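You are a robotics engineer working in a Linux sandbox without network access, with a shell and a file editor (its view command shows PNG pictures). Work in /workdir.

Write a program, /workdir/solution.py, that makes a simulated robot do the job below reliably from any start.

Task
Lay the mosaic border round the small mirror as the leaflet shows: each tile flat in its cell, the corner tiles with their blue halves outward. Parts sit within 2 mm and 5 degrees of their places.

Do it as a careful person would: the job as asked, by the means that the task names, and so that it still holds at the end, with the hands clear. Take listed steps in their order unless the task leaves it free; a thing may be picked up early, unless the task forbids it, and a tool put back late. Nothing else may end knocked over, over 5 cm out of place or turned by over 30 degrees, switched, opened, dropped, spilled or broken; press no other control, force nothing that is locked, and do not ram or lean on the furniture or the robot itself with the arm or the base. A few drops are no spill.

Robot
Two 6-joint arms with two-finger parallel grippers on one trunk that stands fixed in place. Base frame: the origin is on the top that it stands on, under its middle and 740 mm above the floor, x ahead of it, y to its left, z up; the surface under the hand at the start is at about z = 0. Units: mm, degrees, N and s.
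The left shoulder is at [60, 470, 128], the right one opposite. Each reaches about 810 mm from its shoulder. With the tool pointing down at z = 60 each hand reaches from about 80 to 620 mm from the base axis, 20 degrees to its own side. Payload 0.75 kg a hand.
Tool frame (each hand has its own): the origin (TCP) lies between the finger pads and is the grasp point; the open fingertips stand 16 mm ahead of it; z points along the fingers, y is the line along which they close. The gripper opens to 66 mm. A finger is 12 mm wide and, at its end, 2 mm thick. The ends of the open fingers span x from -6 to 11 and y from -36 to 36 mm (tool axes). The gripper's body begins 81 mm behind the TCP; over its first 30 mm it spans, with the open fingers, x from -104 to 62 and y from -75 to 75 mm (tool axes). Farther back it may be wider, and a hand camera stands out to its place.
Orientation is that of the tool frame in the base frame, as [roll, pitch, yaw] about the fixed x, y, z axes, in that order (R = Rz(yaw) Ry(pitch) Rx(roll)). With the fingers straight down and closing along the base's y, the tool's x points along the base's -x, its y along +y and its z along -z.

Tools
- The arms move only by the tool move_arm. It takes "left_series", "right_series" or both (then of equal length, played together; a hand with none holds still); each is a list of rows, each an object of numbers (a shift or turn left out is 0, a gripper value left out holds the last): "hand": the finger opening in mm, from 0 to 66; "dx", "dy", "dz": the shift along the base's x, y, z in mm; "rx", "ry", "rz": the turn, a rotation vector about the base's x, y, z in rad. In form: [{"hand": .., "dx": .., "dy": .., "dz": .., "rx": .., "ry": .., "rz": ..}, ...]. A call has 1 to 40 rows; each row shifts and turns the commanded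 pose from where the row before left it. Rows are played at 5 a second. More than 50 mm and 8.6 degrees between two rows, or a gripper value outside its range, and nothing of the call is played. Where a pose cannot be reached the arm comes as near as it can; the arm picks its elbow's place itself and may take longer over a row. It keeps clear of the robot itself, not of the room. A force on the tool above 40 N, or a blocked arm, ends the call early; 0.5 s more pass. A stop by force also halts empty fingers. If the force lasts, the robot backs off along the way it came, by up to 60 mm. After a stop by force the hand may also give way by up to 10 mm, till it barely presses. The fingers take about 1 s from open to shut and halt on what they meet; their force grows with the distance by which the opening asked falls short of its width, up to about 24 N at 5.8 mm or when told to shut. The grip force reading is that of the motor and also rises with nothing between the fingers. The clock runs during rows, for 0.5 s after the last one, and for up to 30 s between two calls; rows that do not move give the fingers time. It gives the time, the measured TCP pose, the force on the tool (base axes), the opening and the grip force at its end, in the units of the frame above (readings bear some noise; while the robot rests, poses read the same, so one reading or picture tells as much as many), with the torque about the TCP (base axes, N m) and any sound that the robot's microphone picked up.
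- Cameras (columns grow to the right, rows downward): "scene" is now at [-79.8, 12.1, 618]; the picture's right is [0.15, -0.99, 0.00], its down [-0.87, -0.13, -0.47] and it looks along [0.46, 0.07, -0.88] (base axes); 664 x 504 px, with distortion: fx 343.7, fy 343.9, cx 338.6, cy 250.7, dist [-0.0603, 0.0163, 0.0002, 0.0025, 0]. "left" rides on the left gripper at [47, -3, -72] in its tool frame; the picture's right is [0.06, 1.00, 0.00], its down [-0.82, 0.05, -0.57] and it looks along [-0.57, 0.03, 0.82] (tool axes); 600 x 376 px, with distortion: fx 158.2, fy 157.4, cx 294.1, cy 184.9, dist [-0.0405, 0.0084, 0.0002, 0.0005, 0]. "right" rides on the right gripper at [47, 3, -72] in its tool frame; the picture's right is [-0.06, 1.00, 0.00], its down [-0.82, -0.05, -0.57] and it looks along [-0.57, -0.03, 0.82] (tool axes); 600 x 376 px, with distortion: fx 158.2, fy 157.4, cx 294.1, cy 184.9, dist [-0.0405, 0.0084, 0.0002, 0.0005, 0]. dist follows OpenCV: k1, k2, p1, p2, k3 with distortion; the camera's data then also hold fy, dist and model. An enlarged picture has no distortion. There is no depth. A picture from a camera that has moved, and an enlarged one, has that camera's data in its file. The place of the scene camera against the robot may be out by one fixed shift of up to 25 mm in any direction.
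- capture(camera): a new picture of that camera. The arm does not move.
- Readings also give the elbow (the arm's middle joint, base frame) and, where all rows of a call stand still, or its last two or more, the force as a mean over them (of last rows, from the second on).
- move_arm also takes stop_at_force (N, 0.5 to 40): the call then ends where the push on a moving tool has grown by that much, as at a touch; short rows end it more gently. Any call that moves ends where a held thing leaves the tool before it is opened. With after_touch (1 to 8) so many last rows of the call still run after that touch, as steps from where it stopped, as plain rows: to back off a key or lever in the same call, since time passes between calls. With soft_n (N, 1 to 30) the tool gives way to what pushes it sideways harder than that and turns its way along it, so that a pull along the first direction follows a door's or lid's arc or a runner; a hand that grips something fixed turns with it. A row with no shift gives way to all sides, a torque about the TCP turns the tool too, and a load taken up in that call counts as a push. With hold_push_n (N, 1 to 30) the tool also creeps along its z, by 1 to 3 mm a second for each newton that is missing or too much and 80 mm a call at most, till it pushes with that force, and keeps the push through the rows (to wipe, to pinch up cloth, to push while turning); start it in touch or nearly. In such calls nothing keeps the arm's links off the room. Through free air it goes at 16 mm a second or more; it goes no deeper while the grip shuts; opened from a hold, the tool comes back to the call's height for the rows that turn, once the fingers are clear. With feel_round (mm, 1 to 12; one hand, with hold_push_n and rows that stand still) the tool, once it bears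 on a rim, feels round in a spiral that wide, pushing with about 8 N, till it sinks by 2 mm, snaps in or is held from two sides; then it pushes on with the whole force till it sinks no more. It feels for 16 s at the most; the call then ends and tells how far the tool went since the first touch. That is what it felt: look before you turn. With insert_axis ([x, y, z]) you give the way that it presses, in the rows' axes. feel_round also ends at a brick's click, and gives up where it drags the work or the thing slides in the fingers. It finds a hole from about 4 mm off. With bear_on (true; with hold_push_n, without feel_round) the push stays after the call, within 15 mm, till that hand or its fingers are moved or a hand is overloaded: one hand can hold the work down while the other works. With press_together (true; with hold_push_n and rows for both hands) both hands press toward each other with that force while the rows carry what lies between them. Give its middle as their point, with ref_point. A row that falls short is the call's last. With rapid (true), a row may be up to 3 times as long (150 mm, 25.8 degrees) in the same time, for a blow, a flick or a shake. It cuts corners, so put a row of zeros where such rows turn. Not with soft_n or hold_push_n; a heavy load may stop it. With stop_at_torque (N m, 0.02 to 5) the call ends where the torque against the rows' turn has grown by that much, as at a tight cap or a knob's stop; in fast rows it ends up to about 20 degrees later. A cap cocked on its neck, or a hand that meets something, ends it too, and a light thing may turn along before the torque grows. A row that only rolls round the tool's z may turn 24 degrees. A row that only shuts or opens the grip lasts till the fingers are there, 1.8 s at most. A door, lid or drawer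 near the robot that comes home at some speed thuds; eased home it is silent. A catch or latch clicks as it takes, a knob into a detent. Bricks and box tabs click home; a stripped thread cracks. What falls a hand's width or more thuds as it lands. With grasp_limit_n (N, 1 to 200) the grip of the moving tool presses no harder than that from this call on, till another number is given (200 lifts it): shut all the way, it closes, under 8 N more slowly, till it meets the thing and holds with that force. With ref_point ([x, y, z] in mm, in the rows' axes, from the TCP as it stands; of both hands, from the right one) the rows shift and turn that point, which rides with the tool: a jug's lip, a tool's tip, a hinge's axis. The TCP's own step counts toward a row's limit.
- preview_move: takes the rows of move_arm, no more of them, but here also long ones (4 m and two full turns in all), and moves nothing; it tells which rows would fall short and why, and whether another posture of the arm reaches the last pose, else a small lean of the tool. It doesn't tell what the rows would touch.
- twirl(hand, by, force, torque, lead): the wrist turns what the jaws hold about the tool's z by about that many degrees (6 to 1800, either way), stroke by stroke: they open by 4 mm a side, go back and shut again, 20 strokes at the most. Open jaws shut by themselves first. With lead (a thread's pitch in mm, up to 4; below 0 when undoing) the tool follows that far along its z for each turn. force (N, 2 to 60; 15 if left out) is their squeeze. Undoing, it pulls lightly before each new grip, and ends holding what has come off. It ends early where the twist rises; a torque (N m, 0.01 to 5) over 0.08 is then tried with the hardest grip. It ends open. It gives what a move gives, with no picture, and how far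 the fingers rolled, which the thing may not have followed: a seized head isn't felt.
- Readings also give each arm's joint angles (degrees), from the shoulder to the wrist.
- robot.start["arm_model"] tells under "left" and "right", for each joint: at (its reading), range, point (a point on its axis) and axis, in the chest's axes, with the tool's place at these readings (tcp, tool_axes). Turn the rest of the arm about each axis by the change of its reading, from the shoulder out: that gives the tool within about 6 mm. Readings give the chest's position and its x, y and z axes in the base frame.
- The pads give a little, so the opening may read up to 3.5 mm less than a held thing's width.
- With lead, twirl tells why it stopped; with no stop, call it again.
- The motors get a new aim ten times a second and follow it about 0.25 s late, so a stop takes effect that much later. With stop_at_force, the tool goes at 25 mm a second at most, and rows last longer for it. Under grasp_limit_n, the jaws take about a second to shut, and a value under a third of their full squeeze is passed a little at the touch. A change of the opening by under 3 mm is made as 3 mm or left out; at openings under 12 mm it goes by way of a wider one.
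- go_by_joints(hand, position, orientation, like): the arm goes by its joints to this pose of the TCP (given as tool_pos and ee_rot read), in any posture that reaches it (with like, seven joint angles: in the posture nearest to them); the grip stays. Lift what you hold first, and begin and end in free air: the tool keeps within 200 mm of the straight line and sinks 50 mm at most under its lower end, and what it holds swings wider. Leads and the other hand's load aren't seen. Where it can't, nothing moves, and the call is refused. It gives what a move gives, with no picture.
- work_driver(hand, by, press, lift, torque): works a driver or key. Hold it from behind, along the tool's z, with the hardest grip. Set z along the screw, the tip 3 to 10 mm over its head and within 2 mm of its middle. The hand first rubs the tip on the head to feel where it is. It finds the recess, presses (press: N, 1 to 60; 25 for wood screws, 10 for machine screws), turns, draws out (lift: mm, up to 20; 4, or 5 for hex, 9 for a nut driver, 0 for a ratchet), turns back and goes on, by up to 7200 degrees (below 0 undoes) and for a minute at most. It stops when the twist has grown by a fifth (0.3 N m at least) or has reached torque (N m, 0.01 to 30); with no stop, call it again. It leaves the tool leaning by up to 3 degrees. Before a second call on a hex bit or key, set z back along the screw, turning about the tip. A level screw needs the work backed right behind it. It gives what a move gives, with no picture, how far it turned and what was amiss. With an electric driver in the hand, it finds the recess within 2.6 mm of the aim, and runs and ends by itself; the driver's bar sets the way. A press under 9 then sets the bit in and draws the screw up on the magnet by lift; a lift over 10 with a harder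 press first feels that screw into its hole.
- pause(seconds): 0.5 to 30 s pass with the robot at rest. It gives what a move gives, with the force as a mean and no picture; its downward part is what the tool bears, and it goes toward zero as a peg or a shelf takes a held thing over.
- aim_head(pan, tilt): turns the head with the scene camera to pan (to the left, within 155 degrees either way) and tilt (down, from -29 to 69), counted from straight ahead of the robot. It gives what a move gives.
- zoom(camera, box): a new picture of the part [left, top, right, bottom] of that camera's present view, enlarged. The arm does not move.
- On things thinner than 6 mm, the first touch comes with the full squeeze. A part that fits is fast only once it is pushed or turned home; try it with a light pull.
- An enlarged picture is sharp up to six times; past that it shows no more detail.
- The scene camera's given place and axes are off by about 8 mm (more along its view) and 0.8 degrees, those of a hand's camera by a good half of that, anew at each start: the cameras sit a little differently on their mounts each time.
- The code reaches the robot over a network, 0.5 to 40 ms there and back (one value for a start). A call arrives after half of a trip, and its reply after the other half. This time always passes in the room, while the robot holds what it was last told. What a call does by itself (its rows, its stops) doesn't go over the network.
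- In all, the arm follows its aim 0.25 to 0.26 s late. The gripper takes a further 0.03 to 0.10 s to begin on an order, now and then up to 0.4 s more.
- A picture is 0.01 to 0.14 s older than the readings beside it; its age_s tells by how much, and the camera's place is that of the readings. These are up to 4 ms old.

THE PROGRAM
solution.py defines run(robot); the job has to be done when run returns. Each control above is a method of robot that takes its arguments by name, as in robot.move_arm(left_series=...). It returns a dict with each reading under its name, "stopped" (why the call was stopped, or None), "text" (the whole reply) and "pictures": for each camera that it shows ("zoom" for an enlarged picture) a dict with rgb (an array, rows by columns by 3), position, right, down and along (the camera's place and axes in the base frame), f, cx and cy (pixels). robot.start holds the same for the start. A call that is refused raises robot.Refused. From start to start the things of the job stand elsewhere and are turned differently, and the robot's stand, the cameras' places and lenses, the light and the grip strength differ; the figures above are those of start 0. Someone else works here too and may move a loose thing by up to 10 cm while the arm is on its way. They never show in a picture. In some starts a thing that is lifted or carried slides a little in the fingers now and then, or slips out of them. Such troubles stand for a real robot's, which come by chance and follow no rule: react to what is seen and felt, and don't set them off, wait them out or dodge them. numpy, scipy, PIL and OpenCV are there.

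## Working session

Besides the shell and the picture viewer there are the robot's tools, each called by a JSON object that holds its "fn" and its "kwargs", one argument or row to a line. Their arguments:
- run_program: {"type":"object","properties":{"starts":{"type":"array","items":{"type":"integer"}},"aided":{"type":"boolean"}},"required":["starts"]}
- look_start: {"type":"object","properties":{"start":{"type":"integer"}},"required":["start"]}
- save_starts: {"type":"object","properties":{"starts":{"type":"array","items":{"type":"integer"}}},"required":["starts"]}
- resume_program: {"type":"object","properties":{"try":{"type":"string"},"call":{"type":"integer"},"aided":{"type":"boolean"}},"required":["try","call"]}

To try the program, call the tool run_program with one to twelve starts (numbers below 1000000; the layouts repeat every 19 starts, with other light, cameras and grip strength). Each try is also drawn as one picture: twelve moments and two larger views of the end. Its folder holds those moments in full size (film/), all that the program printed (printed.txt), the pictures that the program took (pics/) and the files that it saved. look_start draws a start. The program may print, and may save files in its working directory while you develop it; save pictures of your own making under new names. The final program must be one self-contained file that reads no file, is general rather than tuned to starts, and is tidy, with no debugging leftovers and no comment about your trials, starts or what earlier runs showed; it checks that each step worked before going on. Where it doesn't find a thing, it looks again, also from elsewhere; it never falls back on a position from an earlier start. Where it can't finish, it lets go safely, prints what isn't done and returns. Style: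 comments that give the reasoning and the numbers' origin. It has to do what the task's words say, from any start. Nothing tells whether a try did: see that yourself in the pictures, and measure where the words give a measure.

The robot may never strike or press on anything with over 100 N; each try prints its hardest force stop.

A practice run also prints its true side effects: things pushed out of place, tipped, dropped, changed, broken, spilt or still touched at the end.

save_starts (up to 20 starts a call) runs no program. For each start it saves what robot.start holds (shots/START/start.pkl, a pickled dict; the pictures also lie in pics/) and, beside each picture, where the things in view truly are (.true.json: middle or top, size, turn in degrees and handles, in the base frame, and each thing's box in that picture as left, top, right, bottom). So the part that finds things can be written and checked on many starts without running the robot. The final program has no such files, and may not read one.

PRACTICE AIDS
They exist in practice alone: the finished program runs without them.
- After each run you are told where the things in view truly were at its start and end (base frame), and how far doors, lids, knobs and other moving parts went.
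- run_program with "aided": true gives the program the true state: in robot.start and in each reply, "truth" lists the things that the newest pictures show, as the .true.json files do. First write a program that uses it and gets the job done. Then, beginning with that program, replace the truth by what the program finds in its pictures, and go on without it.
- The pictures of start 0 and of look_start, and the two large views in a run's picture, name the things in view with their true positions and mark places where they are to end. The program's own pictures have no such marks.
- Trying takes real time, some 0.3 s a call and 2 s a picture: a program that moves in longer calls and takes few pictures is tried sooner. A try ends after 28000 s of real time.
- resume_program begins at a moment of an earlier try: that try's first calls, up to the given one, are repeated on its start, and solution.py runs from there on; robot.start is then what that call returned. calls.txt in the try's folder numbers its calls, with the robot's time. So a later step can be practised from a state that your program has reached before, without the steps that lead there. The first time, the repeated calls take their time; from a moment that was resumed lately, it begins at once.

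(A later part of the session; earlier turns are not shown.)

```bash
cd /workdir && sed -n 1,380p src/g_job.py
```

```text
# Parts of the hand camera's view: the ground below the hand, the board, the space between the fingers,
# the fingertips, and what lies ahead of the fingertips.
WIDE, MIDDLE, NEAR = [130, 0, 470, 213], [150, 10, 450, 198], [190, 65, 410, 203]
TIPS, AHEAD = [205, 110, 385, 223], [175, 100, 425, 257]
CARRY = 78.0  # the TCP's height for crossing: a held tile then clears the laid ones by 25 mm
GAPE = 42.0   # the opening for taking a tile: 7 mm to spare on each side


class Loose:
    """A tile that is not in its cell.

    votes is about the number of pictures that have shown it; exact tells that its pose is known from near by.
    """

    def __init__(self, kind, frame, votes, exact=False):
        self.kind, self.frame, self.votes, self.exact = kind, frame, votes, exact
        self.moves = 0  # how often it has been set down to be taken anew


def hold(count, pitch):
    """The tool's pose in the frame of a tile that it holds, after so many quarter turns and leaning by pitch.

    The tips' middle is 2 mm off the tool's axis. They reach 1 mm past the tile's middle, which leaves them
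    1.5 mm over the mirror when the tile is in its cell.
    """
    return quarter(count) @ pose(turn=rot(Y * np.radians(pitch))) @ DOWN @ pose((-2, 0, 1 - TIP[2]))


def squared(held):
    """A tile's pose in the tool's frame once the pads have squared and centred it."""
    axis = held[:3, np.argmax(abs(held[1, :3]))]
    return pose(held[:3, 3] * (1, 0, 1), rot(np.cross(axis * np.sign(axis[1]), Y)) @ held[:3, :3])


def lean_cost(pitch):
    """An upright grasp is best. Leaning far the one way, the hand camera sees the tile's face edge-on."""
    return (pitch / 25) ** 2 + max(-pitch - 20, 0) / 15


def same_way(kind, frame, before):
    """A plain tile looks the same after a quarter turn: take the turn that is nearest to the pose before."""
    turns = [frame @ quarter(count) for count in range(1 if kind == "corner" else 4)]
    return max(turns, key=lambda turned: turned[:3, 0] @ before[:3, 0])


class Scene:
    """What is known of the board and the tiles, and the ways of looking that keep it true."""

    def __init__(self, robot):
        self.robot = robot
        self.arms = [Arm(robot, name) for name in ("left", "right")]
        self.working = None  # the arm that is over the table
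        self.board = None    # the board's pose, as last seen
        self.plane = None    # the same, as last seen whole
        self.laid = {}       # for each filled cell, the tile's pose on the board
        self.loose = []
        self.ground, self.bare = None, {}

    def open_cells(self, kind):
        return [cell for cell in RING if KIND[cell] == kind and cell not in self.laid]

    def laid_tiles(self):
        """Kinds and poses (base frame) of the tiles laid."""
        return [(KIND[cell], self.board @ frame) for cell, frame in self.laid.items()]

    def laid_poses(self):
        return [self.board @ frame for frame in self.laid.values()]

    def is_laid(self, frame):
        return any(np.linalg.norm(laid[:3, 3] - frame[:3, 3]) < 7 for laid in self.laid_poses())

    def over_rim(self, places):
        """How far outside the board's outline these places are; below zero, they are over the board."""
        return (abs(apply(inv(self.board), places)[..., :2]) - BOARD).max(-1)

    def parking(self, arm):
        return flat(400, arm.side * 400, 240) @ DOWN

    def use(self, arm):
        """Only one hand at a time is over the work; the other waits at its own side."""
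        if self.working not in (None, arm):
            self.working.travel(self.parking(self.working), 130)
        self.working = arm

    def overlook(self, arm, shift=0.0):
        """Three pictures that together cover this arm's half of the table."""
        self.use(arm)
        views = []
        for x, y in ((410, 230), (300, 150), (200, 190)):
            arm.travel(flat(x, arm.side * (y + shift), 270) @ DOWN, 130, 66)
            views.append(arm.look(WIDE))
            self.robot.mark(kind="survey", board=self.board, laid=dict(self.laid)) #dbg
        return views

    def view_board(self, arm, out, aside, z, roll):
        """A picture from over the board: so far out from the shoulder and aside, with the last joint near roll."""
        ahead = unit((self.board[:3, 3] - arm.shoulder) * (1, 1, 0))
        yaw = arm.side * (roll - np.degrees(np.arctan2(-arm.side * ahead[1], ahead[0])))
        for back in range(0, 300, 15):
            place = self.board[:3, 3] + (out - back) * ahead + aside * np.cross(Z, ahead)
            tool = flat(*place[:2], z, yaw) @ pose(X * 25) @ DOWN
            if arm.room(arm.solve(tool)) > 2:
                arm.travel(tool, CARRY)
                return arm.look(WIDE)
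        raise Trouble("the board is out of reach")

    def search_board(self, view, guesses):
        """The best fit of the board from rough guesses, or None if less than 70 % of its edges are there."""
        # The pattern is the same after a half turn, but the cells already filled must keep their names.
        guesses = [guess @ quarter(2 * (guess[:3, 0] @ self.board[:3, 0] < 0)) for guess in guesses]
        fits = [fit_board(view, guess, (10, 7, 4, 1.8, 1), (12, 12, 10, 4, 4, 5), self.laid) for guess in guesses]
        fit = max(fits, key=lambda fit: fit[2] - 0.5 * fit[3])
        log("   board", fit[0][:3, 3], "%.1f %.1f" % (yaw_of(fit[0]), tilt_of(fit[0])), fit[2:]) #dbg
        return fit if fit[2] >= max(0.7 * fit[3], 40) else None

    def find_board(self, arm):
        """Find the board anew, wherever it may have been moved. Gives the picture that shows it."""
        self.use(arm)
        for site in ((0, 0, 150, 0), (-40, 40, 170, 80), (0, -40, 190, -70), (-60, 0, 220, 40)):
            view = self.view_board(arm, *site)
            self.robot.mark(kind="find", board=self.board, laid=dict(self.laid)) #dbg
            fit = self.search_board(view, [self.board]) or self.search_board(view, spot_board(view))
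            if fit:
                self.board = self.plane = fit[0]
                return view
        raise Trouble("the board can't be found")

    def follow_board(self, view, reaches, marks=None, held=(), sunk=0.0):
        """Refit the board from near by. False if too few of its edges are where they should be.

        Such a picture may show just one strip of the border, which tells little of height and tilt. These are
        taken to be as when the board was last seen whole, within the arm's own errors of 1 mm and 0.3 degrees.
        """
        seen = inv(self.plane) @ self.board
        expected = self.plane @ flat(*seen[:2, 3], -sunk, yaw_of(seen))
        doubt = (reaches[0], reaches[0], 1, 0.3, 0.3, reaches[0] / 3)
        board, _, agree, tried = fit_board(view, self.board, reaches, doubt, self.laid, marks, held, expected)
        self.robot.mark(board0=self.board, board=board, plane=self.plane, laid=dict(self.laid)) #dbg
        log("   board change", gap(self.board, board)[:3], np.degrees(gap(self.board, board)[3:]), "z %.1f" % gap(expected, board)[2], agree, tried) #dbg
        # A board that overhangs the mat may rock over its edge; it is then several mm higher or lower.
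        if agree >= max(0.6 * tried, 10) and abs(gap(expected, board)[2]) < 3.5:
            self.board = board
        return self.board is board

    def see_fingers(self, arm):
        """The fingertips at two openings, which tell where the camera sits; the ground behind them must be bright."""
        for x, y in ((400, 400), (430, 340), (350, 440), (430, 250), (200, 300)):
            arm.travel(flat(x, arm.side * y, 240) @ DOWN, 130)
            tips = []
            for opening in (60, 16):
                arm.grip(opening)
                tips.append((arm.opening, fingertips(arm.look(TIPS))))
                self.robot.mark(kind="finger") #dbg
            fit = least_squares(lambda v: np.r_[tip_misfit(arm.given_mount @ nudge(v), tips, v[6]) / 0.2,
                                                v / MOUNT_DOUBT], np.zeros(7))
            log(arm.name, "tips", fit.cost, (arm.given_mount @ nudge(fit.x))[:3, 3]) #dbg
            if fit.cost < 15:
                arm.mount = arm.given_mount @ nudge(fit.x)
                return tips
        raise Trouble("the fingertips can't be made out")

    def prepare(self):
        """Learn both arms' errors from pictures of the fingertips and of the board from many sides."""
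        tips, sightings, self.board = {}, [], None
        for arm in self.arms:
            self.use(arm)
            tips[arm.name] = self.see_fingers(arm)
            views = self.overlook(arm)
            gains = balance_for(views)
            arm.balance = arm.balance * gains
            for view in views:
                view.rgb *= gains
            if self.board is None:
                self.board = max((fit_board(view, guess, (12, 8, 4, 2), (15, 15, 15, 5, 5, 5))
                                  for view in views for guess in spot_board(view)), key=lambda fit: fit[2])[0]
            own = []
            for site in ((0, 0, 180, 60), (-60, 40, 120, 0), (0, -40, 90, -70), (-50, 0, 130, -145),
                         (-90, -30, 150, 130), (20, 40, 90, 70)):
                view = self.view_board(arm, *site)
                self.robot.mark(kind="calib") #dbg
                fit = (own and self.search_board(view, [self.board])) or self.search_board(view, spot_board(view))
                if fit:
                    own.append((arm, view.q, inv(view.camera) @ fit[0], fit[1]))
                    self.board, misfits = calibrate([arm], fit[0], own, tips)
                    if max(misfits) > 3:
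                        own.pop(int(np.argmax(misfits)))
            if len(own) < 4:
                raise Trouble("the board wasn't seen well")
            sightings += own
        self.board, misfits = calibrate(self.arms, self.board, sightings, tips)
        log("calibrated", self.board[:3, 3], yaw_of(self.board), tilt_of(self.board), np.array(misfits)) #dbg
        for arm in self.arms: log("   ", arm.errors, arm.mount[:3, 3]) #dbg
        self.robot.mark(cal={a.name: (a.errors, a.mount, a.balance) for a in self.arms}, sightings=[(s[0].name, *s[1:]) for s in sightings], tips=tips) #dbg
        if max(misfits) > 3:
            raise Trouble("the pictures of the board disagree")

    def glimpses(self, view):
        """The loose tiles in a picture from afar, each taken to lie flat: (weight, kind, pose)."""
        found, eye, level = [], view.camera[:3, 3], self.board[2, 3] - 7
        for outline in blobs(view, (30, -480), (560, 500), level, 1.2, self.laid_tiles(), 4):
            middle = np.r_[(outline.max(0) + outline.min(0)) / 2, level]
            z = level + (12 if self.over_rim(middle) < 0 else -2)
            middle = eye + (middle - eye) * (z - eye[2]) / (level - eye[2])
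            starts = [flat(*middle, yaw) for yaw in (0, 30, 60)]
            error, frame = poses_for(view, outline, level, starts, np.array([1, 1, 0, 0, 0, 1]))[0]
            kind, frame, sure = read_face(view, frame)
            if error < 4.5 and sure > 0.35 and not self.is_laid(frame):
                found.append((sure / max(1, error / 1.5), kind, frame))
        return found

    def list_tiles(self, glimpses):
        """Join the glimpses of one place into one loose tile."""
        groups, self.loose = [], []
        for glimpse in sorted(glimpses, key=lambda glimpse: -glimpse[0]):
            near = [group for group in groups if np.linalg.norm((group[0][2] - glimpse[2])[:2, 3]) < 18]
            if near:
                near[0].append(glimpse)
            else:
                groups.append([glimpse])
        for group in groups:
            # Glare makes any tile look white, but not from every side.
            kind = max(ORDER, key=lambda k: sum(w for w, seen, _ in group if seen == k) * (0.4 if k == "white" else 1))
            frame = next(frame for _, seen, frame in group if seen == kind)
            self.loose.append(Loose(kind, frame, sum(weight for weight, _, _ in group)))

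    def survey(self):
        """Find the board, list the loose tiles, and map where the mat or the table lies bare."""
        view = self.find_board(self.working)
        for cell in list(self.laid):
            if cell_state(view, self.board, cell, self.laid_poses()) == "empty":
                del self.laid[cell]
        glimpses, mat, wood = self.glimpses(view), 0, 0
        for shift in (0, 60, -45):
            for arm in self.arms[::-1] if self.working is self.arms[1] else self.arms:
                for view in self.overlook(arm, shift):
                    glimpses += self.glimpses(view)
                    rgb, valid, self.ground = view.from_above((90, -330), (480, 330), self.board[2, 3] - 17, 3)
                    masks = colour_masks(rgb)
                    mat = mat + valid * np.where(masks["white"] & (rgb[..., 2] < 110), 1, -1)
                    wood = wood + valid * np.where((rgb[..., 0] > 1.3 * rgb[..., 2]) & ~masks["yellow"], 1, -1)
            self.list_tiles(glimpses)
            if all(sum(tile.kind == kind and tile.votes > 0.7 for tile in self.loose) >= len(self.open_cells(kind))
                   for kind in ORDER):
                break
        # Mat and table top lie 14 and 24 mm under the ribs' top. A tile needs a patch of 50 mm.
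        self.bare = {depth: cv2.erode((votes > 0).astype(np.uint8), np.ones((17, 17), np.uint8), borderValue=0) > 0
                     for depth, votes in ((14, mat), (24, wood))}
        for t in sorted(self.loose, key=lambda t: t.kind): log("  loose", t.kind, t.frame[:2, 3].round(), "%.1f" % t.votes, self.robot.near(t.frame)) #dbg

    def levelled(self, frame):
        """One picture tells a tile's tilt to 2 degrees only. Off the board, one that seems nearly level is level."""
        level = tilt_of(frame) < 5 and self.over_rim(frame[:3, 3]) > 0
        return flat(*frame[:3, 3], yaw_of(frame)) if level else frame

    def inspect(self, arm, tile):
        """Look at a tile from near by, and put right what is known of it."""
        view = arm.look(NEAR)
        self.robot.mark(kind="tile", frame=tile.frame, board=self.board, laid=dict(self.laid)) #dbg
        if tile.exact:
            slack = 1.5 if tilt_of(tile.frame) else 0.02
            frame, borne, _ = fit_tile(view, tile.frame, tile.kind, (3, 1.5, 0.8), (2, 2, 2, slack, slack, 1.5),
                                       others=self.laid_poses())
            log("   again", frame[:3, 3], "yaw %.1f tilt %.1f borne %.2f" % (yaw_of(frame), tilt_of(frame), borne)) #dbg
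            kind, turned, _ = read_face(view, frame, tile.kind)
            if borne > 0.65 and kind == tile.kind:
                # Glare that is taken for an edge makes a tile look smaller, and so farther off than it was.
                ray = unit(view.camera[:3, 3] - turned[:3, 3])
                sunk = max(tile.frame[2, 3] - 1.2 - turned[2, 3], 0)
                tile.frame = self.levelled(pose(ray * sunk / ray[2]) @ turned)
                return
        tile.exact = False
        fit = find_tile(view, tile.frame, tile.kind, self.laid_tiles())
        if fit is None or self.is_laid(fit[4]):
            raise Trouble("the tile isn't where it was")
        log("   tile", fit[3], fit[4][:3, 3], "yaw %.1f tilt %.1f borne %.2f sure %.2f" % (yaw_of(fit[4]), tilt_of(fit[4]), fit[1], fit[2]), self.robot.near(fit[4])) #dbg
        tile.kind, tile.frame, tile.exact = fit[3], self.levelled(same_way(fit[3], fit[4], tile.frame)), True

    def lie_of(self, view, cell):
        """How a cell's tile lies in one picture: its pose on the board, and whether its colours are right.

        None if the picture doesn't bear its edges out.
        """
        others = [self.board @ frame for other, frame in self.laid.items() if other != cell]
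        home = self.board @ self.laid[cell]
        frame, borne, _ = fit_tile(view, home, KIND[cell], (2.5, 1.5, 0.8, 0.6), (1.5, 1.5, 1, 3, 3, 3), others=others, sunk=True)
        kind, turned, sure = read_face(view, frame, KIND[cell])
        off = inv(seat(cell)) @ inv(self.board) @ frame #dbg
        log("   lie", cell, off[:3, 3], "yaw %.1f tilt %.1f" % (wrap(yaw_of(off), 90), tilt_of(off)), "%.2f" % borne, kind, "%.2f" % sure) #dbg
        return None if borne < 0.6 else (inv(self.board) @ frame, kind == KIND[cell] and np.allclose(turned, frame))

    def view_cell(self, cell, ahead, box, used):
        """A picture of a cell, with the hand so far past it, from a side not yet used; None if there is none."""
        home, sites = self.board @ seat(cell), []
        for arm, yaw in product(self.arms, range(0, 360, 45)):
            facing = flat(*home[:3, 3], yaw_of(home) + yaw)
            tool = facing @ pose((ahead, 0, 42)) @ DOWN
            q = arm.solve(tool)
            if arm.room(q) > 1 and (yaw, ahead) not in used:
                # From over the board, the camera sees the most of it.
                cost = np.linalg.norm((apply(facing, X * -60) - self.board[:3, 3])[:2]) / 50
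                sites.append((cost + (abs(q[5] - arm.q[5]) / 90 if arm is self.working else 4), yaw, arm, tool))
        if not sites:
            return None
        _, yaw, arm, tool = min(sites, key=lambda site: site[0])
        used.add((yaw, ahead))
        self.use(arm)
        arm.travel(tool, tool[2, 3] if arm.pose[2, 3] < 120 else 130, 66)
        view = arm.look(box)
        self.robot.mark(kind="laid", cell=cell) #dbg
        return view

    def check_cell(self, cell):
        """Whether a cell's tile is seated, from a picture from straight above and one at a slant.

        A tile that is caught on one rib leans by 4 degrees, which shows at a slant. One that is caught on two
        lies flat but 2 mm high, which shows where the two pictures' rays to its face cross.
        """
        used, doubts = set(), 0
        for _ in range(4):
            looks = []
            for ahead, box in ((35, MIDDLE), (-60, AHEAD)):
                view = self.view_cell(cell, ahead, box, used)
                if view is None or not self.follow_board(view, (4, 2, 1, 0.8)):
                    used.clear()
                    self.find_board(self.working)
                    break
                looks.append((apply(inv(self.board), view.camera[:3, 3]), self.lie_of(view, cell)))
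            if len(looks) < 2:
                continue
            if all(lie for _, lie in looks):
                (above, right), (aslant, also_right) = (lie for _, lie in looks)
                off = meeting([(eye, apply(lie[0], Z * TILE[2])) for eye, lie in looks]) - apply(seat(cell), Z * TILE[2])
                log("   check", cell, off, "yaw %.1f tilt %.1f" % (wrap(yaw_of(above), 90), tilt_of(aslant)), right, also_right, self.robot.near(self.board @ above)) #dbg
                if (right or also_right) and tilt_of(aslant) < 2.2 and off[2] < 1.1 and abs(off[:2]).max() < 1.6:
                    self.laid[cell] = seat(cell) @ flat(*np.clip(off[:2], -PLAY, PLAY), 0, yaw_of(above))
                    return True
            doubts += 1
            if doubts == 2:
                break
        return False


class Job(Scene):
    """The planning and handling."""

    def __init__(self, robot):
        super().__init__(robot)
        self.held = self.gripped = None  # the held tile's pose in the tool's frame: now, and as it first sat
        self.source = None               # where the held tile was taken from
        self.failed = []                 # arm and tool pose of each grasp that came to nothing

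    def effort(self, arm, tool):
        """What it costs the arm to be at a pose and at carrying height above it: infinite if it can't."""
        q = arm.solve(tool)
        room = arm.room(q)
        if room > 0:
            room = min(room, arm.room(arm.solve(raised(tool, CARRY), q)) + 1)
        return np.inf if room <= 0 else 3 / (room + 1) + (tilt_of(tool) / 20) ** 2

    def finger_room(self, tool, tile):
        """How far (mm) the open fingers stay from the other tiles and from the board."""
        tips = apply(tool, [(x, side * y, TIP[2]) for x in (-5, 2, 9) for side in (-1, 1) for y in (17, GAPE / 2 + 3)])
        boxes = [(other.frame, TILE) for other in self.loose if other is not tile and other.votes > 0.7]
        boxes += [(frame, TILE) for frame in self.laid_poses()] + [(self.board @ pose(Z * -8), np.r_[BOARD, 6])]
        return min((abs(apply(inv(frame), tips)) - half).max(1).min() for frame, half in boxes)

    def layings(self, arm, kind, grasp):
        """The ways to lay a tile that is held so, cheapest first: (cost, cell, quarter turns)."""
        ways = []
        for cell in self.open_cells(kind):
            for count in [OUTWARD[cell]] if kind == "corner" else range(4):
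                tool = seat(cell) @ quarter(count) @ grasp
                # The fingers close across the border, so that neither comes down on a neighbour.
                beside = [tuple(np.rint(cell + side * tool[:2, 1]).astype(int)) for side in (-1, 1)]
                if not any(other in (self.laid if kind == "corner" else RING) for other in beside):
                    # The camera sees most of the board when it is on the side of the board's middle.
                    blind = 0.3 * unit(tool[:2, 3]) @ tool[:2, 0]
                    ways.append((self.effort(arm, self.board @ tool) + blind, cell, count))
```

```bash
cd /workdir && sed -n 381,760p src/g_job.py
```

```text
        return sorted(way for way in ways if way[0] < np.inf)

    def onward(self, kind):
        """For each arm, quarter turn and lean of a grasp from which a flat tile can be laid: what laying costs."""
        costs = {}
        for arm, count, pitch in product(self.arms, range(4), range(-30, 31, 10)):
            ways = self.layings(arm, kind, hold(count, pitch))
            if ways:
                costs[arm, count, pitch] = ways[0][0]
        if not costs:
            raise Trouble(f"the cells for {kind} tiles are out of reach")
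        return costs

    def failures(self, tile):
        return [(arm, tool) for arm, tool in self.failed if np.linalg.norm((tool - tile.frame)[:2, 3]) < 22]

    def plan(self, tile):
        """The best way to take a tile: the arm, the grasp, and whether to lay it from that grasp or set it down."""
        best, failures, onward = (np.inf,), self.failures(tile), self.onward(tile.kind)
        # After setting down, it still has to be taken at some lean and laid. No tile should go round in circles.
        detour = 3 * (1 + tile.moves) + min(cost + 2.5 * lean_cost(pitch) for (_, _, pitch), cost in onward.items())
        for pitch in sorted(range(-90, 91, 10), key=abs):
            for arm, count in product(self.arms, range(4)):
                grasp = hold(count, pitch)
                tool = tile.frame @ grasp
                # The fingers square a tile up only about their own line: one that leans must be set down first.
                rest = min(onward.get((arm, count, pitch), np.inf), detour) if tilt_of(tile.frame) < 12 else detour
                cost = rest + lean_cost(pitch) + 0.2 * (arm is not self.working)
                cost += 2 * sum(arm is other and tool[:3, 0] @ before[:3, 0] > 0.8 for other, before in failures)
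                if cost < best[0] and tilt_of(tool) <= 36 and tool[2, 2] < 0:
                    cost += self.effort(arm, tool) + np.clip(3 - self.finger_room(tool, tile), 0, 8) * 3
                    if cost < best[0]:
                        best = cost, arm, grasp, rest < detour
        if best[0] == np.inf:
            raise Trouble("a tile is out of reach")
        log("  plan", best[1].name, "%.1f" % best[0], best[3], "tool yaw %.0f tilt %.0f" % (yaw_of(tile.frame @ best[2] @ DOWN), tilt_of(tile.frame @ best[2]))) #dbg
        return best[1:]

    def resting_place(self, arm, tile, grasp):
        """A pose in which to set a tile down on bare ground, from where some arm can take it and lay it."""
        onward = sorted(self.onward(tile.kind).items(), key=lambda item: item[1] + 2.5 * lean_cost(item[0][2]))[:12]
        helpers = {helper for (helper, _, _), _ in onward}
        others = np.array([other.frame[:2, 3] for other in self.loose if other is not tile] + [(0, 0)])
        spots = []
        for depth, bare in self.bare.items():
            places = self.ground[::3, ::3][bare[::3, ::3]] * (1, 1, 0) + Z * (self.board[2, 3] - depth + TILE[2])
            reach = {a: np.linalg.norm((places - a.shoulder)[:, :2], axis=1) for a in self.arms}
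            room = np.minimum(np.linalg.norm(places[:, None, :2] - others, axis=2).min(1) - 14, self.over_rim(places))
            farthest = np.maximum(reach[arm], np.min([reach[a] for a in helpers], axis=0))
            # Between 300 and 520 mm from its shoulder, a hand can turn freely.
            cost = (np.linalg.norm(places - tile.frame[:3, 3], axis=1) / 200 + np.maximum(45 - room, 0) / 4
                    + np.maximum(farthest - 520, 0) / 15 + np.maximum(300 - reach[arm], 0) / 15)
            spots += list(zip(cost[room > 28], places[room > 28]))
        for _, place in sorted(spots, key=lambda spot: spot[0])[:60:2]:
            options = []
            for yaw in range(0, 360, 45):
                # The hand leans by 25 degrees at most; the tile then tips the rest of the way by itself.
                level = flat(*place, yaw)
                tool = level @ grasp
                lean = unit(np.cross(tool[:3, 2], -Z)) * np.radians(max(tilt_of(tool) - 25, 0))
                frame = pose(place, rot(lean) @ level[:3, :3])
                frame[2, 3] += place[2] - TILE[2] - apply(frame, CORNERS)[:, 2].min()
                cost = self.effort(arm, frame @ grasp)
                if cost < np.inf:
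                    cost += abs(arm.solve(frame @ grasp)[5] - arm.q[5]) / 200
                    cost += min(rest + lean_cost(pitch) + self.effort(helper, level @ hold(count, pitch))
                                for (helper, count, pitch), rest in onward)
                    options.append((cost, frame))
            cost, frame = min(options, key=lambda option: option[0], default=(np.inf, None))
            if cost < np.inf:
                return frame
        raise Trouble("there is no room to set a tile down")

    def pick(self, tile):
        """Take a tile up. Returns whether it can be laid from this grasp."""
        kind = tile.kind
        self.failed.append((None, tile.frame))
        for _ in range(3):
            arm, grasp, direct = self.plan(tile)
            self.use(arm)
            self.failed[-1] = arm, tile.frame @ grasp
            arm.travel(raised(tile.frame @ grasp, max(CARRY, tile.frame[2, 3] + 55)), CARRY, GAPE)
            before = tile.frame
            self.inspect(arm, tile)
            if tile.kind != kind:
                raise Trouble("the tile is of another kind")
            # Plan again if it lies otherwise than it seemed from afar.
            if np.degrees(np.linalg.norm(gap(before, tile.frame)[3:])) < 12:
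                break
            tile.exact = False
        arm.settle(pose(Z * 14) @ tile.frame @ grasp, 2)
        before = tile.frame
        self.inspect(arm, tile)
        if np.linalg.norm(gap(before, tile.frame) * [1, 1, 1, 30, 30, 30]) > 9 or tile.kind != kind:
            raise Trouble("the tile has moved")
        arm.settle(tile.frame @ grasp, 1.3)
        arm.grip(0)
        log("   gripped", arm.opening, "off", gap(tile.frame @ grasp, arm.here())[:3]) #dbg
        self.held, self.gripped, self.source = squared(inv(arm.here()) @ tile.frame), None, tile.frame
        arm.rise(CARRY)
        self.see_held(arm.look(NEAR), kind)
        self.robot.mark(kind="held", held=self.held, tkind=tile.kind) #dbg
        self.failed.pop()
        return direct

    def holding(self):
        """The pads give a little: on a tile of 28 mm the opening reads about 27."""
        return self.held is not None and 23 < self.working.opening < 30

    def see_held(self, view, kind):
        """Measure how the tile sits in the fingers, where it may have slid."""
        if not self.holding():
            raise Trouble("the tile isn't in the fingers")
        tool, others, first = view.arm.tool(view.q), self.laid_poses(), self.gripped is None

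        def fit(start, expected, reaches, shift, turn):
            # Between the pads a tile can only shift in their plane, and turn about the line along which they close.
            line = abs(start[1, :3]) > 0.7
            doubt = np.r_[np.where(line, 0.5, shift), np.where(line, turn, 0.15)]
            return fit_tile(view, tool @ start, kind, reaches, doubt, tool @ expected, others)[:2]

        # Glare can feign a turn of several degrees, so the tile has slid only if that explains the picture far better.
        frame, borne = (fit(self.held, self.held, (2, 1, 0.6), 1, 0.3) if first
                        else fit(self.held, self.gripped, (0.8, 0.5), 0.3, 0.2))
        slid = [fit(self.held, squared(self.held), (3, 2, 1, 0.6), 2, 3)] if borne < 0.75 else []
        found = find_tile(view, frame, kind) if max(b for _, b in slid + [(frame, borne)]) < 0.6 else None
        if found:
            start = squared(inv(tool) @ same_way(kind, found[4], frame))
            slid.append(fit(start, start, (2, 1, 0.6), 2, 3))
        log("      fits %.2f" % borne, ["%.2f" % b for _, b in slid]) if slid else None #dbg
        if slid and max(b for _, b in slid) > borne + 0.15:
            (frame, borne), first = max(slid, key=lambda option: option[1]), True
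        if first:
            self.gripped = inv(tool) @ frame
        change = gap(self.held, inv(tool) @ frame) #dbg
        log("   held", (inv(tool) @ frame)[:3, 3], "change", change[:3], np.degrees(change[3:]), "borne %.2f" % borne, "open", view.opening) #dbg
        if borne < 0.45:
            raise Trouble("the tile isn't seen in the fingers")
        self.held = inv(tool) @ frame

    def let_go(self, opening):
        arm = self.working
        arm.grip(opening)
        self.held = None
        arm.rise(arm.here()[2, 3] + 24)

    def put(self, frame):
        """Lower the held tile into a pose on the ground and let go of it. Returns where it was let go."""
        arm, above = self.working, pose(Z * 10) @ frame @ inv(self.held)
        arm.travel(above, CARRY)
        arm.follow([arm.lowered(share * (arm.here()[2, 3] - above[2, 3] + 10)) for share in (0.5, 0.8, 1)], touch=True)
        place = self.carried()[:2, 3]
        self.let_go(GAPE)
        return place

    def set_down(self, tile):
        """Put the held tile flat on bare ground, to be taken anew."""
        frame = self.resting_place(self.working, tile, inv(self.held))
        log("  set down at", frame[:3, 3], tilt_of(frame)) #dbg
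        tile.frame, tile.exact = flat(*self.put(frame), frame[2, 3], yaw_of(frame)), False
        tile.moves += 1

    def see_both(self, kind, box, reaches, marks=None, sunk=0.0):
        """One picture tells both where the board is and where the held tile is, whatever the arm's errors."""
        view = self.working.look(box)
        self.see_held(view, kind)
        self.robot.mark(kind="both", held=self.held, tkind=kind) #dbg
        if not any(self.follow_board(view, reaches, some, [self.carried()], sunk) for some in (marks, None)):
            raise Trouble("the board isn't where it was")
        return view

    def carried(self):
        return self.working.here() @ self.held

    def align(self, home):
        """Bring the hovering tile to where the shoulder alone will lower it into its cell. False if it is there.

        Each small step of the wrist scatters by about 0.4 mm, so steps are made till one lands well.
        """
        arm, goal = self.working, self.board @ pose(Z * RIB) @ home
        for steps in range(10):
            tile = self.carried()
            height = tile[2, 3] - goal[2, 3]
            landing = arm.tool(arm.lowered(height + 0.5)) @ self.held
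            off = np.r_[goal[:3, 3] - landing[:3, 3], rotvec(goal[:3, :3] @ landing[:3, :3].T)]
            if np.linalg.norm(off[:2]) < 0.35 - 0.07 * bool(steps) and abs(off[5]) < np.radians(0.6) and height < 6:
                break
            q = arm.step(arm.q, tile[:3, 3], [3, 4, 5], [0, 1, 5], off)
            arm.follow([q if 1.2 < height < 5 else q + arm.lowered(height - 3) - arm.q])
        return steps > 0

    def insert(self, kind, home, marks):
        """From just over its cell, lower the held tile into it. True if it went in."""
        arm = self.working
        for _ in range(3):
            self.see_both(kind, NEAR, (2, 1.2, 0.8), marks)
            log("   low", self.dbg_error(home)) #dbg
            # With its edge 1.5 mm out of level, it would catch on the ribs or lever a neighbour up.
            if tilt_of(inv(self.board) @ self.carried()) > 3:
                return False
            if not self.align(home):
                break
        depth = (self.carried() - self.board @ home)[2, 3] + 0.5
        arm.follow([arm.lowered(depth * share) for share in (0.3, 0.6, 0.85, 1)], touch=True)
        # On touching, the arm flexes, and its readings go on down by as much as they say the tile is under the floor.
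        self.see_both(kind, NEAR, (2, 1.2, 0.8), marks, max((self.board @ home - self.carried())[2, 3], 0))
        foot = CORNERS[CORNERS[:, 2] < 0]
        off = apply(inv(self.board @ home) @ self.carried(), foot)
        log("   down", self.dbg_error(home), "out %.2f top %.2f" % ((abs(off) - TILE)[:, :2].max(), off[:, 2].max() + TILE[2]), "push", arm.push) #dbg
        return (abs(off) - TILE)[:, :2].max() < PLAY + 0.1 and off[:, 2].max() + TILE[2] < 3.5

    def over(self, home, height):
        """The tool's pose that has the held tile's foot so high over the ribs of its cell."""
        return self.board @ pose(Z * (RIB + height)) @ home @ inv(self.held)

    def approach(self, kind, cell, home):
        """Look into a cell, and return the laid tiles that can serve as landmarks once the held one hides it.

        These may have shifted in their cells, so they are measured anew against this cell's ribs.
        """
        arm, tool = self.working, self.over(home, 19)
        # 31 mm past the cell, an upright hand has its camera right over the rib between cell and neighbour.
        sites = [pose(unit(tool[:3, 0] * (1, 1, 0)) * -past) @ tool for past in (31 - 35 * tool[2, 0], 18, 9)]
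        arm.travel(next((site for site in sites if arm.room(arm.solve(site)) > 0), tool), CARRY)
        view = self.see_both(kind, MIDDLE, (6, 3, 1.5, 0.8))
        if cell_state(view, self.board, cell, self.laid_poses() + [self.carried()]) == "filled":
            raise Trouble("something lies in the cell")
        marks = []
        for other, frame in self.laid.items():
            if np.linalg.norm((frame - home)[:2, 3]) < 70:
                boxes = [self.board @ box for box in self.laid.values() if box is not frame] + [self.carried()]
                seen, borne, score = fit_tile(view, self.board @ frame, KIND[other], (1.8, 1, 0.6),
                                              (1, 1, 0.01, 0.01, 0.01, 2), others=boxes, sunk=True)
                seen = inv(self.board) @ seen
                log("   mark", other, (seen - seat(other))[:2, 3], "was", (frame - seat(other))[:2, 3], "%.2f %.1f" % (borne, score)) #dbg
                if borne > 0.6 and score > 9:
                    self.laid[other] = seat(other) @ flat(*np.clip((seen - seat(other))[:2, 3], -1, 1), 0, yaw_of(seen))
                    marks.append(other)
        return marks or None

    def lay(self, tile):
        """Lay the held tile in a cell for its kind, and see that it is seated."""
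        arm = self.working
        ways = self.layings(arm, tile.kind, inv(self.held))
        if not ways:
            return self.set_down(tile)
        _, cell, count = ways[0]
        # Measured on seated tiles: they end up 0.4 mm farther to the camera's side than they seemed when held.
        home = seat(cell) @ quarter(count) @ pose(self.held[0, :3] * (-0.4, -0.4, 0))
        log("  lay", cell, count) #dbg
        for attempt in range(9):
            # The wrist's small steps tilt the tile little by little, and it may slide: so start afresh now and then.
            if attempt % 3 == 0 or tilt_of(inv(self.board) @ self.carried()) > 2:
                marks = self.approach(tile.kind, cell, home)
                arm.settle(self.over(home, 14), 1.1)
                arm.travel(self.over(home, 3.5))
            else:
                arm.follow([arm.lowered(-5)])
            if self.insert(tile.kind, home, marks):
                break
        else:
            raise Trouble("the tile won't go into its cell")
        self.let_go(GAPE - 4)
        self.loose.remove(tile)
        self.laid[cell] = seat(cell) @ quarter(count)
        self.verify(cell)

    def dbg_error(self, home): #dbg
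        frame = inv(self.board) @ self.carried() #dbg
        return np.r_[frame[:3, 3] - home[:3, 3], np.degrees(rotvec(frame[:3, :3] @ home[:3, :3].T))] #dbg
 #dbg
    def verify(self, cell):
        """A tile that isn't seated counts as loose again, to be taken up and laid anew."""
        seated = self.check_cell(cell)
        log("   LAID" if seated else "   PERCHED", cell, self.robot.near(self.board @ self.laid[cell])) #dbg
        if not seated:
            self.loose.append(Loose(KIND[cell], self.board @ self.laid.pop(cell), 3, True))

    def review(self):
        """Look over the whole border once more, and closely at any tile that is in doubt."""
        doubted = set(self.laid)
        for arm in self.arms[::-1] if self.working is self.arms[1] else self.arms:
            view = self.find_board(arm)
            for cell in list(doubted):
                lie = self.lie_of(view, cell)
                if lie and lie[1] and tilt_of(lie[0]) < 2.2 and abs(gap(self.laid[cell], lie[0])[:3]).max() < 1.5:
                    doubted.remove(cell)
        for cell in sorted(doubted, key=lambda cell: (self.board @ seat(cell))[1, 3] * -self.working.side):
            self.verify(cell)

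    def recover(self, tile):
        """After a mishap: rise, put down what is still held, and look at everything anew if things may have changed."""
        arm, handled = self.working, self.held is not None
        arm.rise(CARRY + 10)
        if arm.lost:
            arm.travel(self.parking(arm), 130)
            arm.anchor(arm.solve(self.parking(arm)))
        if self.holding():
            self.find_board(arm)
            self.set_down(tile)
        self.held = None
        if handled or tile is None:
            arm.grip(66)
            self.survey()
        elif tile in self.loose and len(self.failures(tile)) >= (2 if tile.votes > 0.7 else 1):
            self.loose.remove(tile)

    def next_tile(self, kind):
        """Tiles that lie on the board are in the way and go first; doubtful and troublesome ones go last."""
        for _ in range(2):
            tiles = [tile for tile in self.loose if tile.kind == kind]
            if tiles:
                return min(tiles, key=lambda tile: 2 * len(self.failures(tile)) + 7 * (tile.votes <= 0.7)
                           - 5 * (self.over_rim(tile.frame[:3, 3]) < 0) + (tile.frame[1, 3] * self.working.side < 0))
            self.survey()
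        raise Trouble(f"no {kind} tile is to be seen")

    def work(self):
        for arm in self.arms:
            arm.anchor(arm.solve(self.parking(arm)))
        for attempt in range(3):
            try:
                self.prepare()
                self.survey()
                break
            except Trouble as trouble:
                log("TROUBLE", trouble) #dbg
                if attempt == 2:
                    raise
        tile, mishap, most, idle = None, False, 0, 0
        while idle < 16:
            idle = 0 if len(self.laid) > most else idle + 1
            most = max(most, len(self.laid))
            try:
                if mishap:
                    self.recover(tile)
                tile, mishap = None, False
                kind = next((kind for kind in ORDER if self.open_cells(kind)), None)
                if kind is None:
                    self.review()
                    if len(self.laid) == len(RING):
                        return
                    continue
                tile = self.next_tile(kind)
                log(kind, tile.frame[:3, 3], "call", len(self.robot.log)) #dbg
                (self.lay if self.pick(tile) else self.set_down)(tile)
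            except Trouble as trouble:
                log("TROUBLE", trouble, "call", len(self.robot.log)) #dbg
                mishap = True
        raise Trouble("no headway")

    def withdraw(self):
        """Put a tile that is still held back where it came from, and take the hand clear of the work."""
        for _ in range(3):
            try:
                if self.holding():
                    self.put(self.source)
                return self.use(None)
            except (Trouble, self.robot.Refused) as trouble:
                print("While withdrawing:", trouble)


def run(robot):
    job = Job(robot)
    try:
        job.work()
    except (Trouble, robot.Refused) as trouble:
        print("Stopped:", trouble)
    job.withdraw()
    missing = [f"{len(job.open_cells(kind))} {kind}" for kind in ORDER if job.open_cells(kind)]
    print("Tiles not laid: " + ", ".join(missing) if missing else "The border is laid.")
```

```bash
cd /workdir && cat t44.py; cat t35.py; cat t32.py; cat t42.py; cat t41.py; cat t9.py; cat sm.sh; cat ed.py; ls runs
```

```text
from t9 import *
from scipy.optimize import minimize,differential_evolution
P=pickle.load(open('runs/019_start13/prev.pkl','rb'))
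rb,arms=setup('018_start13');arm=arms['left'];arm.errors=np.zeros(8)
P=[p for p in P if p[4]<18 and 'joint' not in p[3]]
ok=np.array([t.startswith('every') for _,_,_,t,_ in P]);Q=np.array([p[1] for p in P]);G=np.array([p[0] for p in P])
S=lambda a,b,m,t:panel([(a[m&ok],b[m&ok]),(a[m&~ok],b[m&~ok])],title=t,lines=False,w=520,h=480)
sh=np.array([apply(inv(g),arm.shoulder) for g in G])
ps=[]
for lo,hi in ((-300,-130),(-130,-95),(-95,-60),(-60,100)): ps.append(S(sh[:,0],sh[:,1],(sh[:,2]>lo)&(sh[:,2]<=hi),'shoulder in tool xy, z %d..%d'%(lo,hi)))
ps.append(S(sh[:,2],np.hypot(sh[:,0],sh[:,1]),ok|True,'z vs radius'))
grid(ps,3)
for a,b in ((135,.25),(130,.3),(140,.2)):
    m=np.hypot(sh[:,0],sh[:,1])-a+b*sh[:,2]
    print(a,b,[(lo,'%d/%d'%(ok[(m>lo)&(m<=lo+8)].sum(),((m>lo)&(m<=lo+8)).sum())) for lo in range(-24,56,8)])
m=np.hypot(sh[:,0],sh[:,1])-135+.25*sh[:,2]
for i in np.where((m>12)&~ok)[0]: print(sh[i],G[i][:3,3],Q[i],'%.0f'%tilt_of(G[i]),P[i][3][40:150])
from t32 import *
import time
rb,job=job_at('017_start18')
t=Loose('blue',flat(330,200,15.5,20),3);job.loose=[t]
t0=time.time();print(job.plan(t)[2],time.time()-t0)
t.frame=flat(400,-100,15.5,20);print(job.plan(t)[2])
print({(a.name,c,p):round(v,1) for (a,c,p),v in job.onward('blue').items() if c==0})
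from t9 import *
def job_at(run,n=None):
    rb=Rb(run);job=Job(rb);rb.mark=lambda **k:0;rb.near=lambda f:''
    cal=[d for d in rb.L if 'cal' in d][0]['cal']
    for a in job.arms: a.errors,a.mount,a.balance=cal[a.name]
    d=[d for d in rb.Z if 'laid' in d and d.get('board') is not None and (n is None or d['n']<=n)][-1]
    job.board=job.plane=d['board'];job.laid=d['laid'];job.working=job.arms[d['hand']=='right']
    return rb,job
if __name__=='__main__':
    rb,job=job_at('017_start18')
    print(job.board[:3,3],job.open_cells('blue'))
    for cell in ((0,2),(0,3)):
      for a in job.arms:
        for count in range(4):
            t=[job.board@seat(cell)@quarter(count)@hold(0,p) for p in range(-40,41,10)]
            print(cell,a.name,count,'yaw %.0f'%yaw_of(t[4]@DOWN),np.array([a.room(a.solve(x)) for x in t]).round(1),np.array([job.effort(a,x) for x in t]).round(1))
# survey recall over recorded runs (first survey only)
from t9 import *
import os
def truth_of(rb,hi):
    T=[]
    for d in rb.L[:hi]:
        for t in d.get('truth') or []:
            if 'tile' in t['name'] and all(np.hypot(*(np.array(t['centre'][:2])-u['centre'][:2]))>5 for u in T): T.append(t)
    return T
def one(run):
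    rb,arms=setup(run);job=Job.__new__(Job);job.laid={}
    first=[d['n'] for d in rb.Z if d['kind']=='tile'][0];cal=[d['n'] for d in rb.L if 'cal' in d][0]
    job.board=[d for d in rb.Z if d['kind']=='tile'][0]['board']
    V=[d for d in rb.Z if cal<d['n']<first and d['kind'] in('find','survey')][:7]
    G=[g for d in V for g in job.glimpses(view(d,arms[d['hand']]))];job.list_tiles(G)
    T=truth_of(rb,first);used=set();out=[];votes=[]
    for t in T:
        k=t['name'].split()[0].replace('two-colour','corner')
        m=[l for l in job.loose if np.hypot(*(l.frame[:2,3]-t['centre'][:2]))<16]
        used|={id(l) for l in m}
        if not m: out.append('MISS %s %s'%(k,t['centre']))
        elif m[0].kind!=k or m[0].votes<1: out.append('%s %s %s as %s %.1f'%('weak' if m[0].kind==k else 'WRONG',k,t['centre'],m[0].kind,m[0].votes))
        votes.append(m[0].votes if m else 0)
    false=['%s%s%.1f'%(l.kind,l.frame[:2,3].round(),l.votes) for l in job.loose if id(l) not in used and l.votes>.7]
    return '%s truth %d votes %.0f | %s | false %s'%(run,len(T),sum(votes),'; '.join(out),' '.join(false))
if __name__=='__main__':
    from multiprocessing import Pool
    runs=sys.argv[1:] or sorted(r for r in os.listdir('runs') if r[:3]>='016' and os.path.exists(f'runs/{r}/log.pkl'))
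    for s in Pool(2).map(one,runs): print(s)
# crops of survey views round a place: t41.py run x y z [lo]
from t9 import *
rb,arms=setup(sys.argv[1]);p=np.array([float(a) for a in sys.argv[2:5]]);lo=int(sys.argv[5]) if len(sys.argv)>5 else 0
ims=[]
for d in rb.Z:
    if d['kind'] in('survey','find') and d['n']>=lo and d.get('board') is not None and len(ims)<16:
        v=view(d,arms[d['hand']])
        if not v.shows(apply(inv(v.camera),p[None])).all(): continue
        rgb,valid,pl=v.from_above(p[:2]-60,p[:2]+60,p[2],.6)
        m=colour_masks(cv2.GaussianBlur(rgb,(0,0),1.4));im=(rgb*(.5+.5*valid[...,None])).clip(0,255).astype(np.uint8)[...,::-1].copy()
        mk=np.dstack([m['blue']|m['white'],m['teal']|m['yellow']|m['white'],m['yellow']|m['white']]).astype(np.uint8)*255
        cv2.putText(im,'%d'%d['n'],(5,20),0,.6,(255,255,255));ims.append(np.hstack([im,mk]));print(d['n'],rgb[95:105,95:105].mean((0,1)),rgb[150:160,95:105].mean((0,1)))
grid(ims,4)
from lib import *
import sys
def setup(run):
    rb=Rb(run);arms={n:Arm(rb,n) for n in('left','right')}
    cal=[d for d in rb.L if 'cal' in d][0]['cal']
    for n,a in arms.items(): a.errors,a.mount,a.balance=cal[n]
    return rb,arms
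def drawb(v,board,im,s=1):
    T=inv(v.camera)@board
    for e,col in((RIBS,(255,0,255)),(rim_points(inv(T)[:3,3]),(0,255,0))):
        for a in v.pixels(apply(T,e[:,:3])):
            if abs(a).max()<2000: cv2.circle(im,tuple(int(x) for x in ((a+.5)*s-.5)*16),20,col,-1,cv2.LINE_AA,4)
if __name__=='__main__':
    ims=[]
    for run in sys.argv[1:]:
        rb,arms=setup(run)
        for d in rb.Z:
            if d['kind']!='laid':continue
            v=view(d,arms[d['hand']]);laid=list(d['laid'].values());home=d['home']
            b,sp,ag,tr=fit_board(v,d['board'],(4,2,1,.8),(3,3,2,.5,.5,1.5),laid,[d['board']@home])
            fr,borne,_=fit_tile(v,b@home,d['tkind'],(2,1,.6),(1,1,1.5,3,3,3),others=[b@f for _,f in laid])
            f=inv(b)@fr
            print(d['n'],d['cell'],d['tkind'],'board',gap(d['board'],b)[:3],ag,tr,'sd',np.sqrt(np.diag(inv(home)[:3,:3]@sp[:3,:3]@home[:3,:3])),'tile',f[:3,3]-home[:3,3],np.degrees(rotvec(f[:3,:3]@home[:3,:3].T)),'%.2f'%borne)
            im=bgr(v);draw(v,fr,d['tkind'],im);drawb(v,b,im);cv2.putText(im,str(d['n']),(5,20),0,.6,(255,255,255));ims.append(im)
    grid(ims[:12],3)
#!/bin/bash
# summary of runs: ./sm.sh 015
for d in runs/$1_start*; do
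echo "== $d  $(tail -1 $d/printed.txt)  lays $(grep -c '^  lay' $d/dbg.txt) downs $(grep -c '   down' $d/dbg.txt) setdowns $(grep -c 'set down' $d/dbg.txt) checks $(grep -c '   check' $d/dbg.txt) perched $(grep -c PERCHED $d/dbg.txt)"
grep -nE "TROUBLE|ROBOT SAYS|PERCHED|Traceback|Error" $d/dbg.txt | cut -c1-200
grep -n "   LAID" $d/dbg.txt | grep TRUE | grep -v "tilt 0 z \[22.0, 33.0\]" | head -${2:-3}
done
class Ed:
    def __init__(s,p): s.p='/workdir/src/'+p; s.s=open(s.p).read()
    def sub(s,a,b):
        assert s.s.count(a)==1,(s.s.count(a),a)
        s.s=s.s.replace(a,b)
    def between(s,a,b,new):
        assert s.s.count(a)==1,(s.s.count(a),a)
        i=s.s.index(a); j=s.s.index(b,i); s.s=s.s[:i]+new+s.s[j:]
    def __enter__(s): return s
    def __exit__(s,t,v,tb):
        if t is None: open(s.p,'w').write(s.s)
002_start1
003_start0
004_start0
005_start0
005_start18
005_start3
005_start6
006_start16
006_start2
007_start2
008_start0
008_start10
008_start12
008_start15
008_start18
008_start3
009_start0
009_start12
009_start3
010_start0
011_start0
012_start0
013_start0
014_start0
014_start3
015_start0
015_start3
016_start1
016_start10
016_start12
016_start18
016_start5
016_start7
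017_start10
017_start12
017_start18
017_start2
017_start4
017_start6
018_start11
018_start13
018_start14
018_start18
018_start8
018_start9
019_start13
```

```bash
cd /workdir && grep -iE "mat|^==|start" /tmp/all.txt | head -60; head -40 /tmp/all.txt | cut -c1-200
```

```text
0 [340.3, 98.4, 222.7] [303.7, -182.5, 252.2] [8.6, 62.0] [-79.8  12.1 618. ] 343.7 (504, 664, 3) [(158.2, (376, 600, 3)), (158.2, (376, 600, 3))] [0.1, -0.1, 128.2] [60.0, 470.0, -48.0]
     blue mosaic tile [216.0, 283.0, 16.0] [28.0, 28.0, 11.0] -5.0 0 [10.0, 21.0]
     blue mosaic tile [335.0, 229.0, 16.0] [28.0, 28.0, 11.0] -86.0 0 [10.0, 21.0]
     blue mosaic tile [441.0, -157.0, 16.0] [28.0, 28.0, 11.0] -62.0 0 [10.0, 21.0]
     small mirror board [290.0, 13.0, 17.0] [198.0, 167.0, 15.0] -2.0 0 [10.0, 25.0]
     teal mosaic tile [206.0, -204.0, 12.0] [28.0, 28.0, 11.0] 80.0 26 [0.0, 24.0]
     teal mosaic tile [311.0, -291.0, 16.0] [28.0, 28.0, 11.0] -50.0 0 [10.0, 21.0]
     teal mosaic tile [335.0, 163.0, 16.0] [28.0, 28.0, 11.0] -99.0 0 [10.0, 21.0]
     teal mosaic tile [422.0, 227.0, 16.0] [28.0, 28.0, 11.0] -138.0 0 [10.0, 21.0]
     two-colour corner tile [210.0, 333.0, 13.0] [28.0, 28.0, 11.0] -26.0 44 [0.0, 27.0]
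     two-colour corner tile [388.0, 337.0, 14.0] [28.0, 28.0, 11.0] 45.0 29 [0.0, 29.0]
     two-colour corner tile [405.0, -213.0, 16.0] [28.0, 28.0, 11.0] -91.0 0 [10.0, 21.0]
     two-colour corner tile [447.0, -58.0, 16.0] [28.0, 28.0, 11.0] -11.0 0 [10.0, 21.0]
     white mosaic tile [427.0, 146.0, 16.0] [28.0, 28.0, 11.0] 113.0 0 [10.0, 21.0]
     yellow mosaic tile [235.0, 216.0, 16.0] [28.0, 28.0, 11.0] 108.0 0 [10.0, 21.0]
     yellow mosaic tile [265.0, -129.0, 16.0] [28.0, 28.0, 11.0] 63.0 0 [10.0, 21.0]
     yellow mosaic tile [384.0, -159.0, 16.0] [28.0, 28.0, 11.0] 46.0 0 [10.0, 21.0]
1 [321.9, 147.0, 222.7] [395.8, -469.8, 220.0] None [-1381.2 -3666.2  1429.1] 299.3 (504, 664, 3) [(158.2, (376, 600, 3)), (158.2, (376, 600, 3))] [-0.0, -0.1, 128.0] [60.0, 470.0, -48.0]
     blue mosaic tile [225.0, 288.0, 16.0] [28.0, 28.0, 11.0] -70.0 0 [10.0, 21.0]
     blue mosaic tile [228.0, -168.0, 16.0] [28.0, 28.0, 11.0] -34.0 0 [10.0, 21.0]
     blue mosaic tile [285.0, 279.0, 16.0] [28.0, 28.0, 11.0] -86.0 0 [10.0, 21.0]
     blue mosaic tile [381.0, -105.0, 16.0] [28.0, 28.0, 11.0] 18.0 0 [10.0, 21.0]
     small mirror board [285.0, 58.0, 17.0] [198.0, 167.0, 15.0] -90.0 0 [10.0, 25.0]
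     teal mosaic tile [251.0, -255.0, 16.0] [28.0, 28.0, 11.0] -116.0 0 [10.0, 21.0]
     teal mosaic tile [385.0, 260.0, 16.0] [28.0, 28.0, 11.0] 168.0 0 [10.0, 21.0]
     teal mosaic tile [411.0, -231.0, 13.0] [28.0, 28.0, 11.0] -92.0 36 [0.0, 26.0]
     two-colour corner tile [170.0, 363.0, 16.0] [28.0, 28.0, 11.0] -12.0 0 [10.0, 21.0]
     two-colour corner tile [281.0, 330.0, 16.0] [28.0, 28.0, 11.0] 69.0 0 [10.0, 21.0]
     two-colour corner tile [285.0, -163.0, 16.0] [28.0, 28.0, 11.0] -81.0 0 [10.0, 21.0]
     two-colour corner tile [355.0, -163.0, 16.0] [28.0, 28.0, 11.0] -91.0 0 [10.0, 21.0]
     white mosaic tile [161.0, -185.0, 14.0] [28.0, 28.0, 11.0] 130.0 29 [0.0, 28.0]
     white mosaic tile [366.0, 202.0, 16.0] [28.0, 28.0, 11.0] 173.0 0 [10.0, 21.0]
     yellow mosaic tile [151.0, 297.0, 11.0] [28.0, 28.0, 11.0] 15.0 26 [0.0, 22.0]
     yellow mosaic tile [264.0, -107.0, 16.0] [28.0, 28.0, 11.0] 50.0 0 [10.0, 21.0]
2 [332.2, 124.9, 258.4] [319.8, -152.5, 222.4] None [-1038.2 -3686.9  1593.2] 288.7 (504, 664, 3) [(158.2, (376, 600, 3)), (158.2, (376, 600, 3))] [-0.0, 0.1, 128.0] [60.0, 470.0, -48.0]
     blue mosaic tile [209.0, 331.0, 13.0] [28.0, 28.0, 11.0] -114.0 45 [0.0, 27.0]
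     blue mosaic tile [312.0, 187.0, 16.0] [28.0, 28.0, 11.0] -76.0 0 [10.0, 21.0]
     blue mosaic tile [449.0, -115.0, 16.0] [28.0, 28.0, 11.0] 174.0 0 [10.0, 21.0]
     small mirror board [335.0, 8.0, 17.0] [198.0, 167.0, 15.0] -90.0 0 [10.0, 25.0]
     teal mosaic tile [243.0, 162.0, 16.0] [28.0, 28.0, 11.0] -67.0 0 [10.0, 21.0]
```

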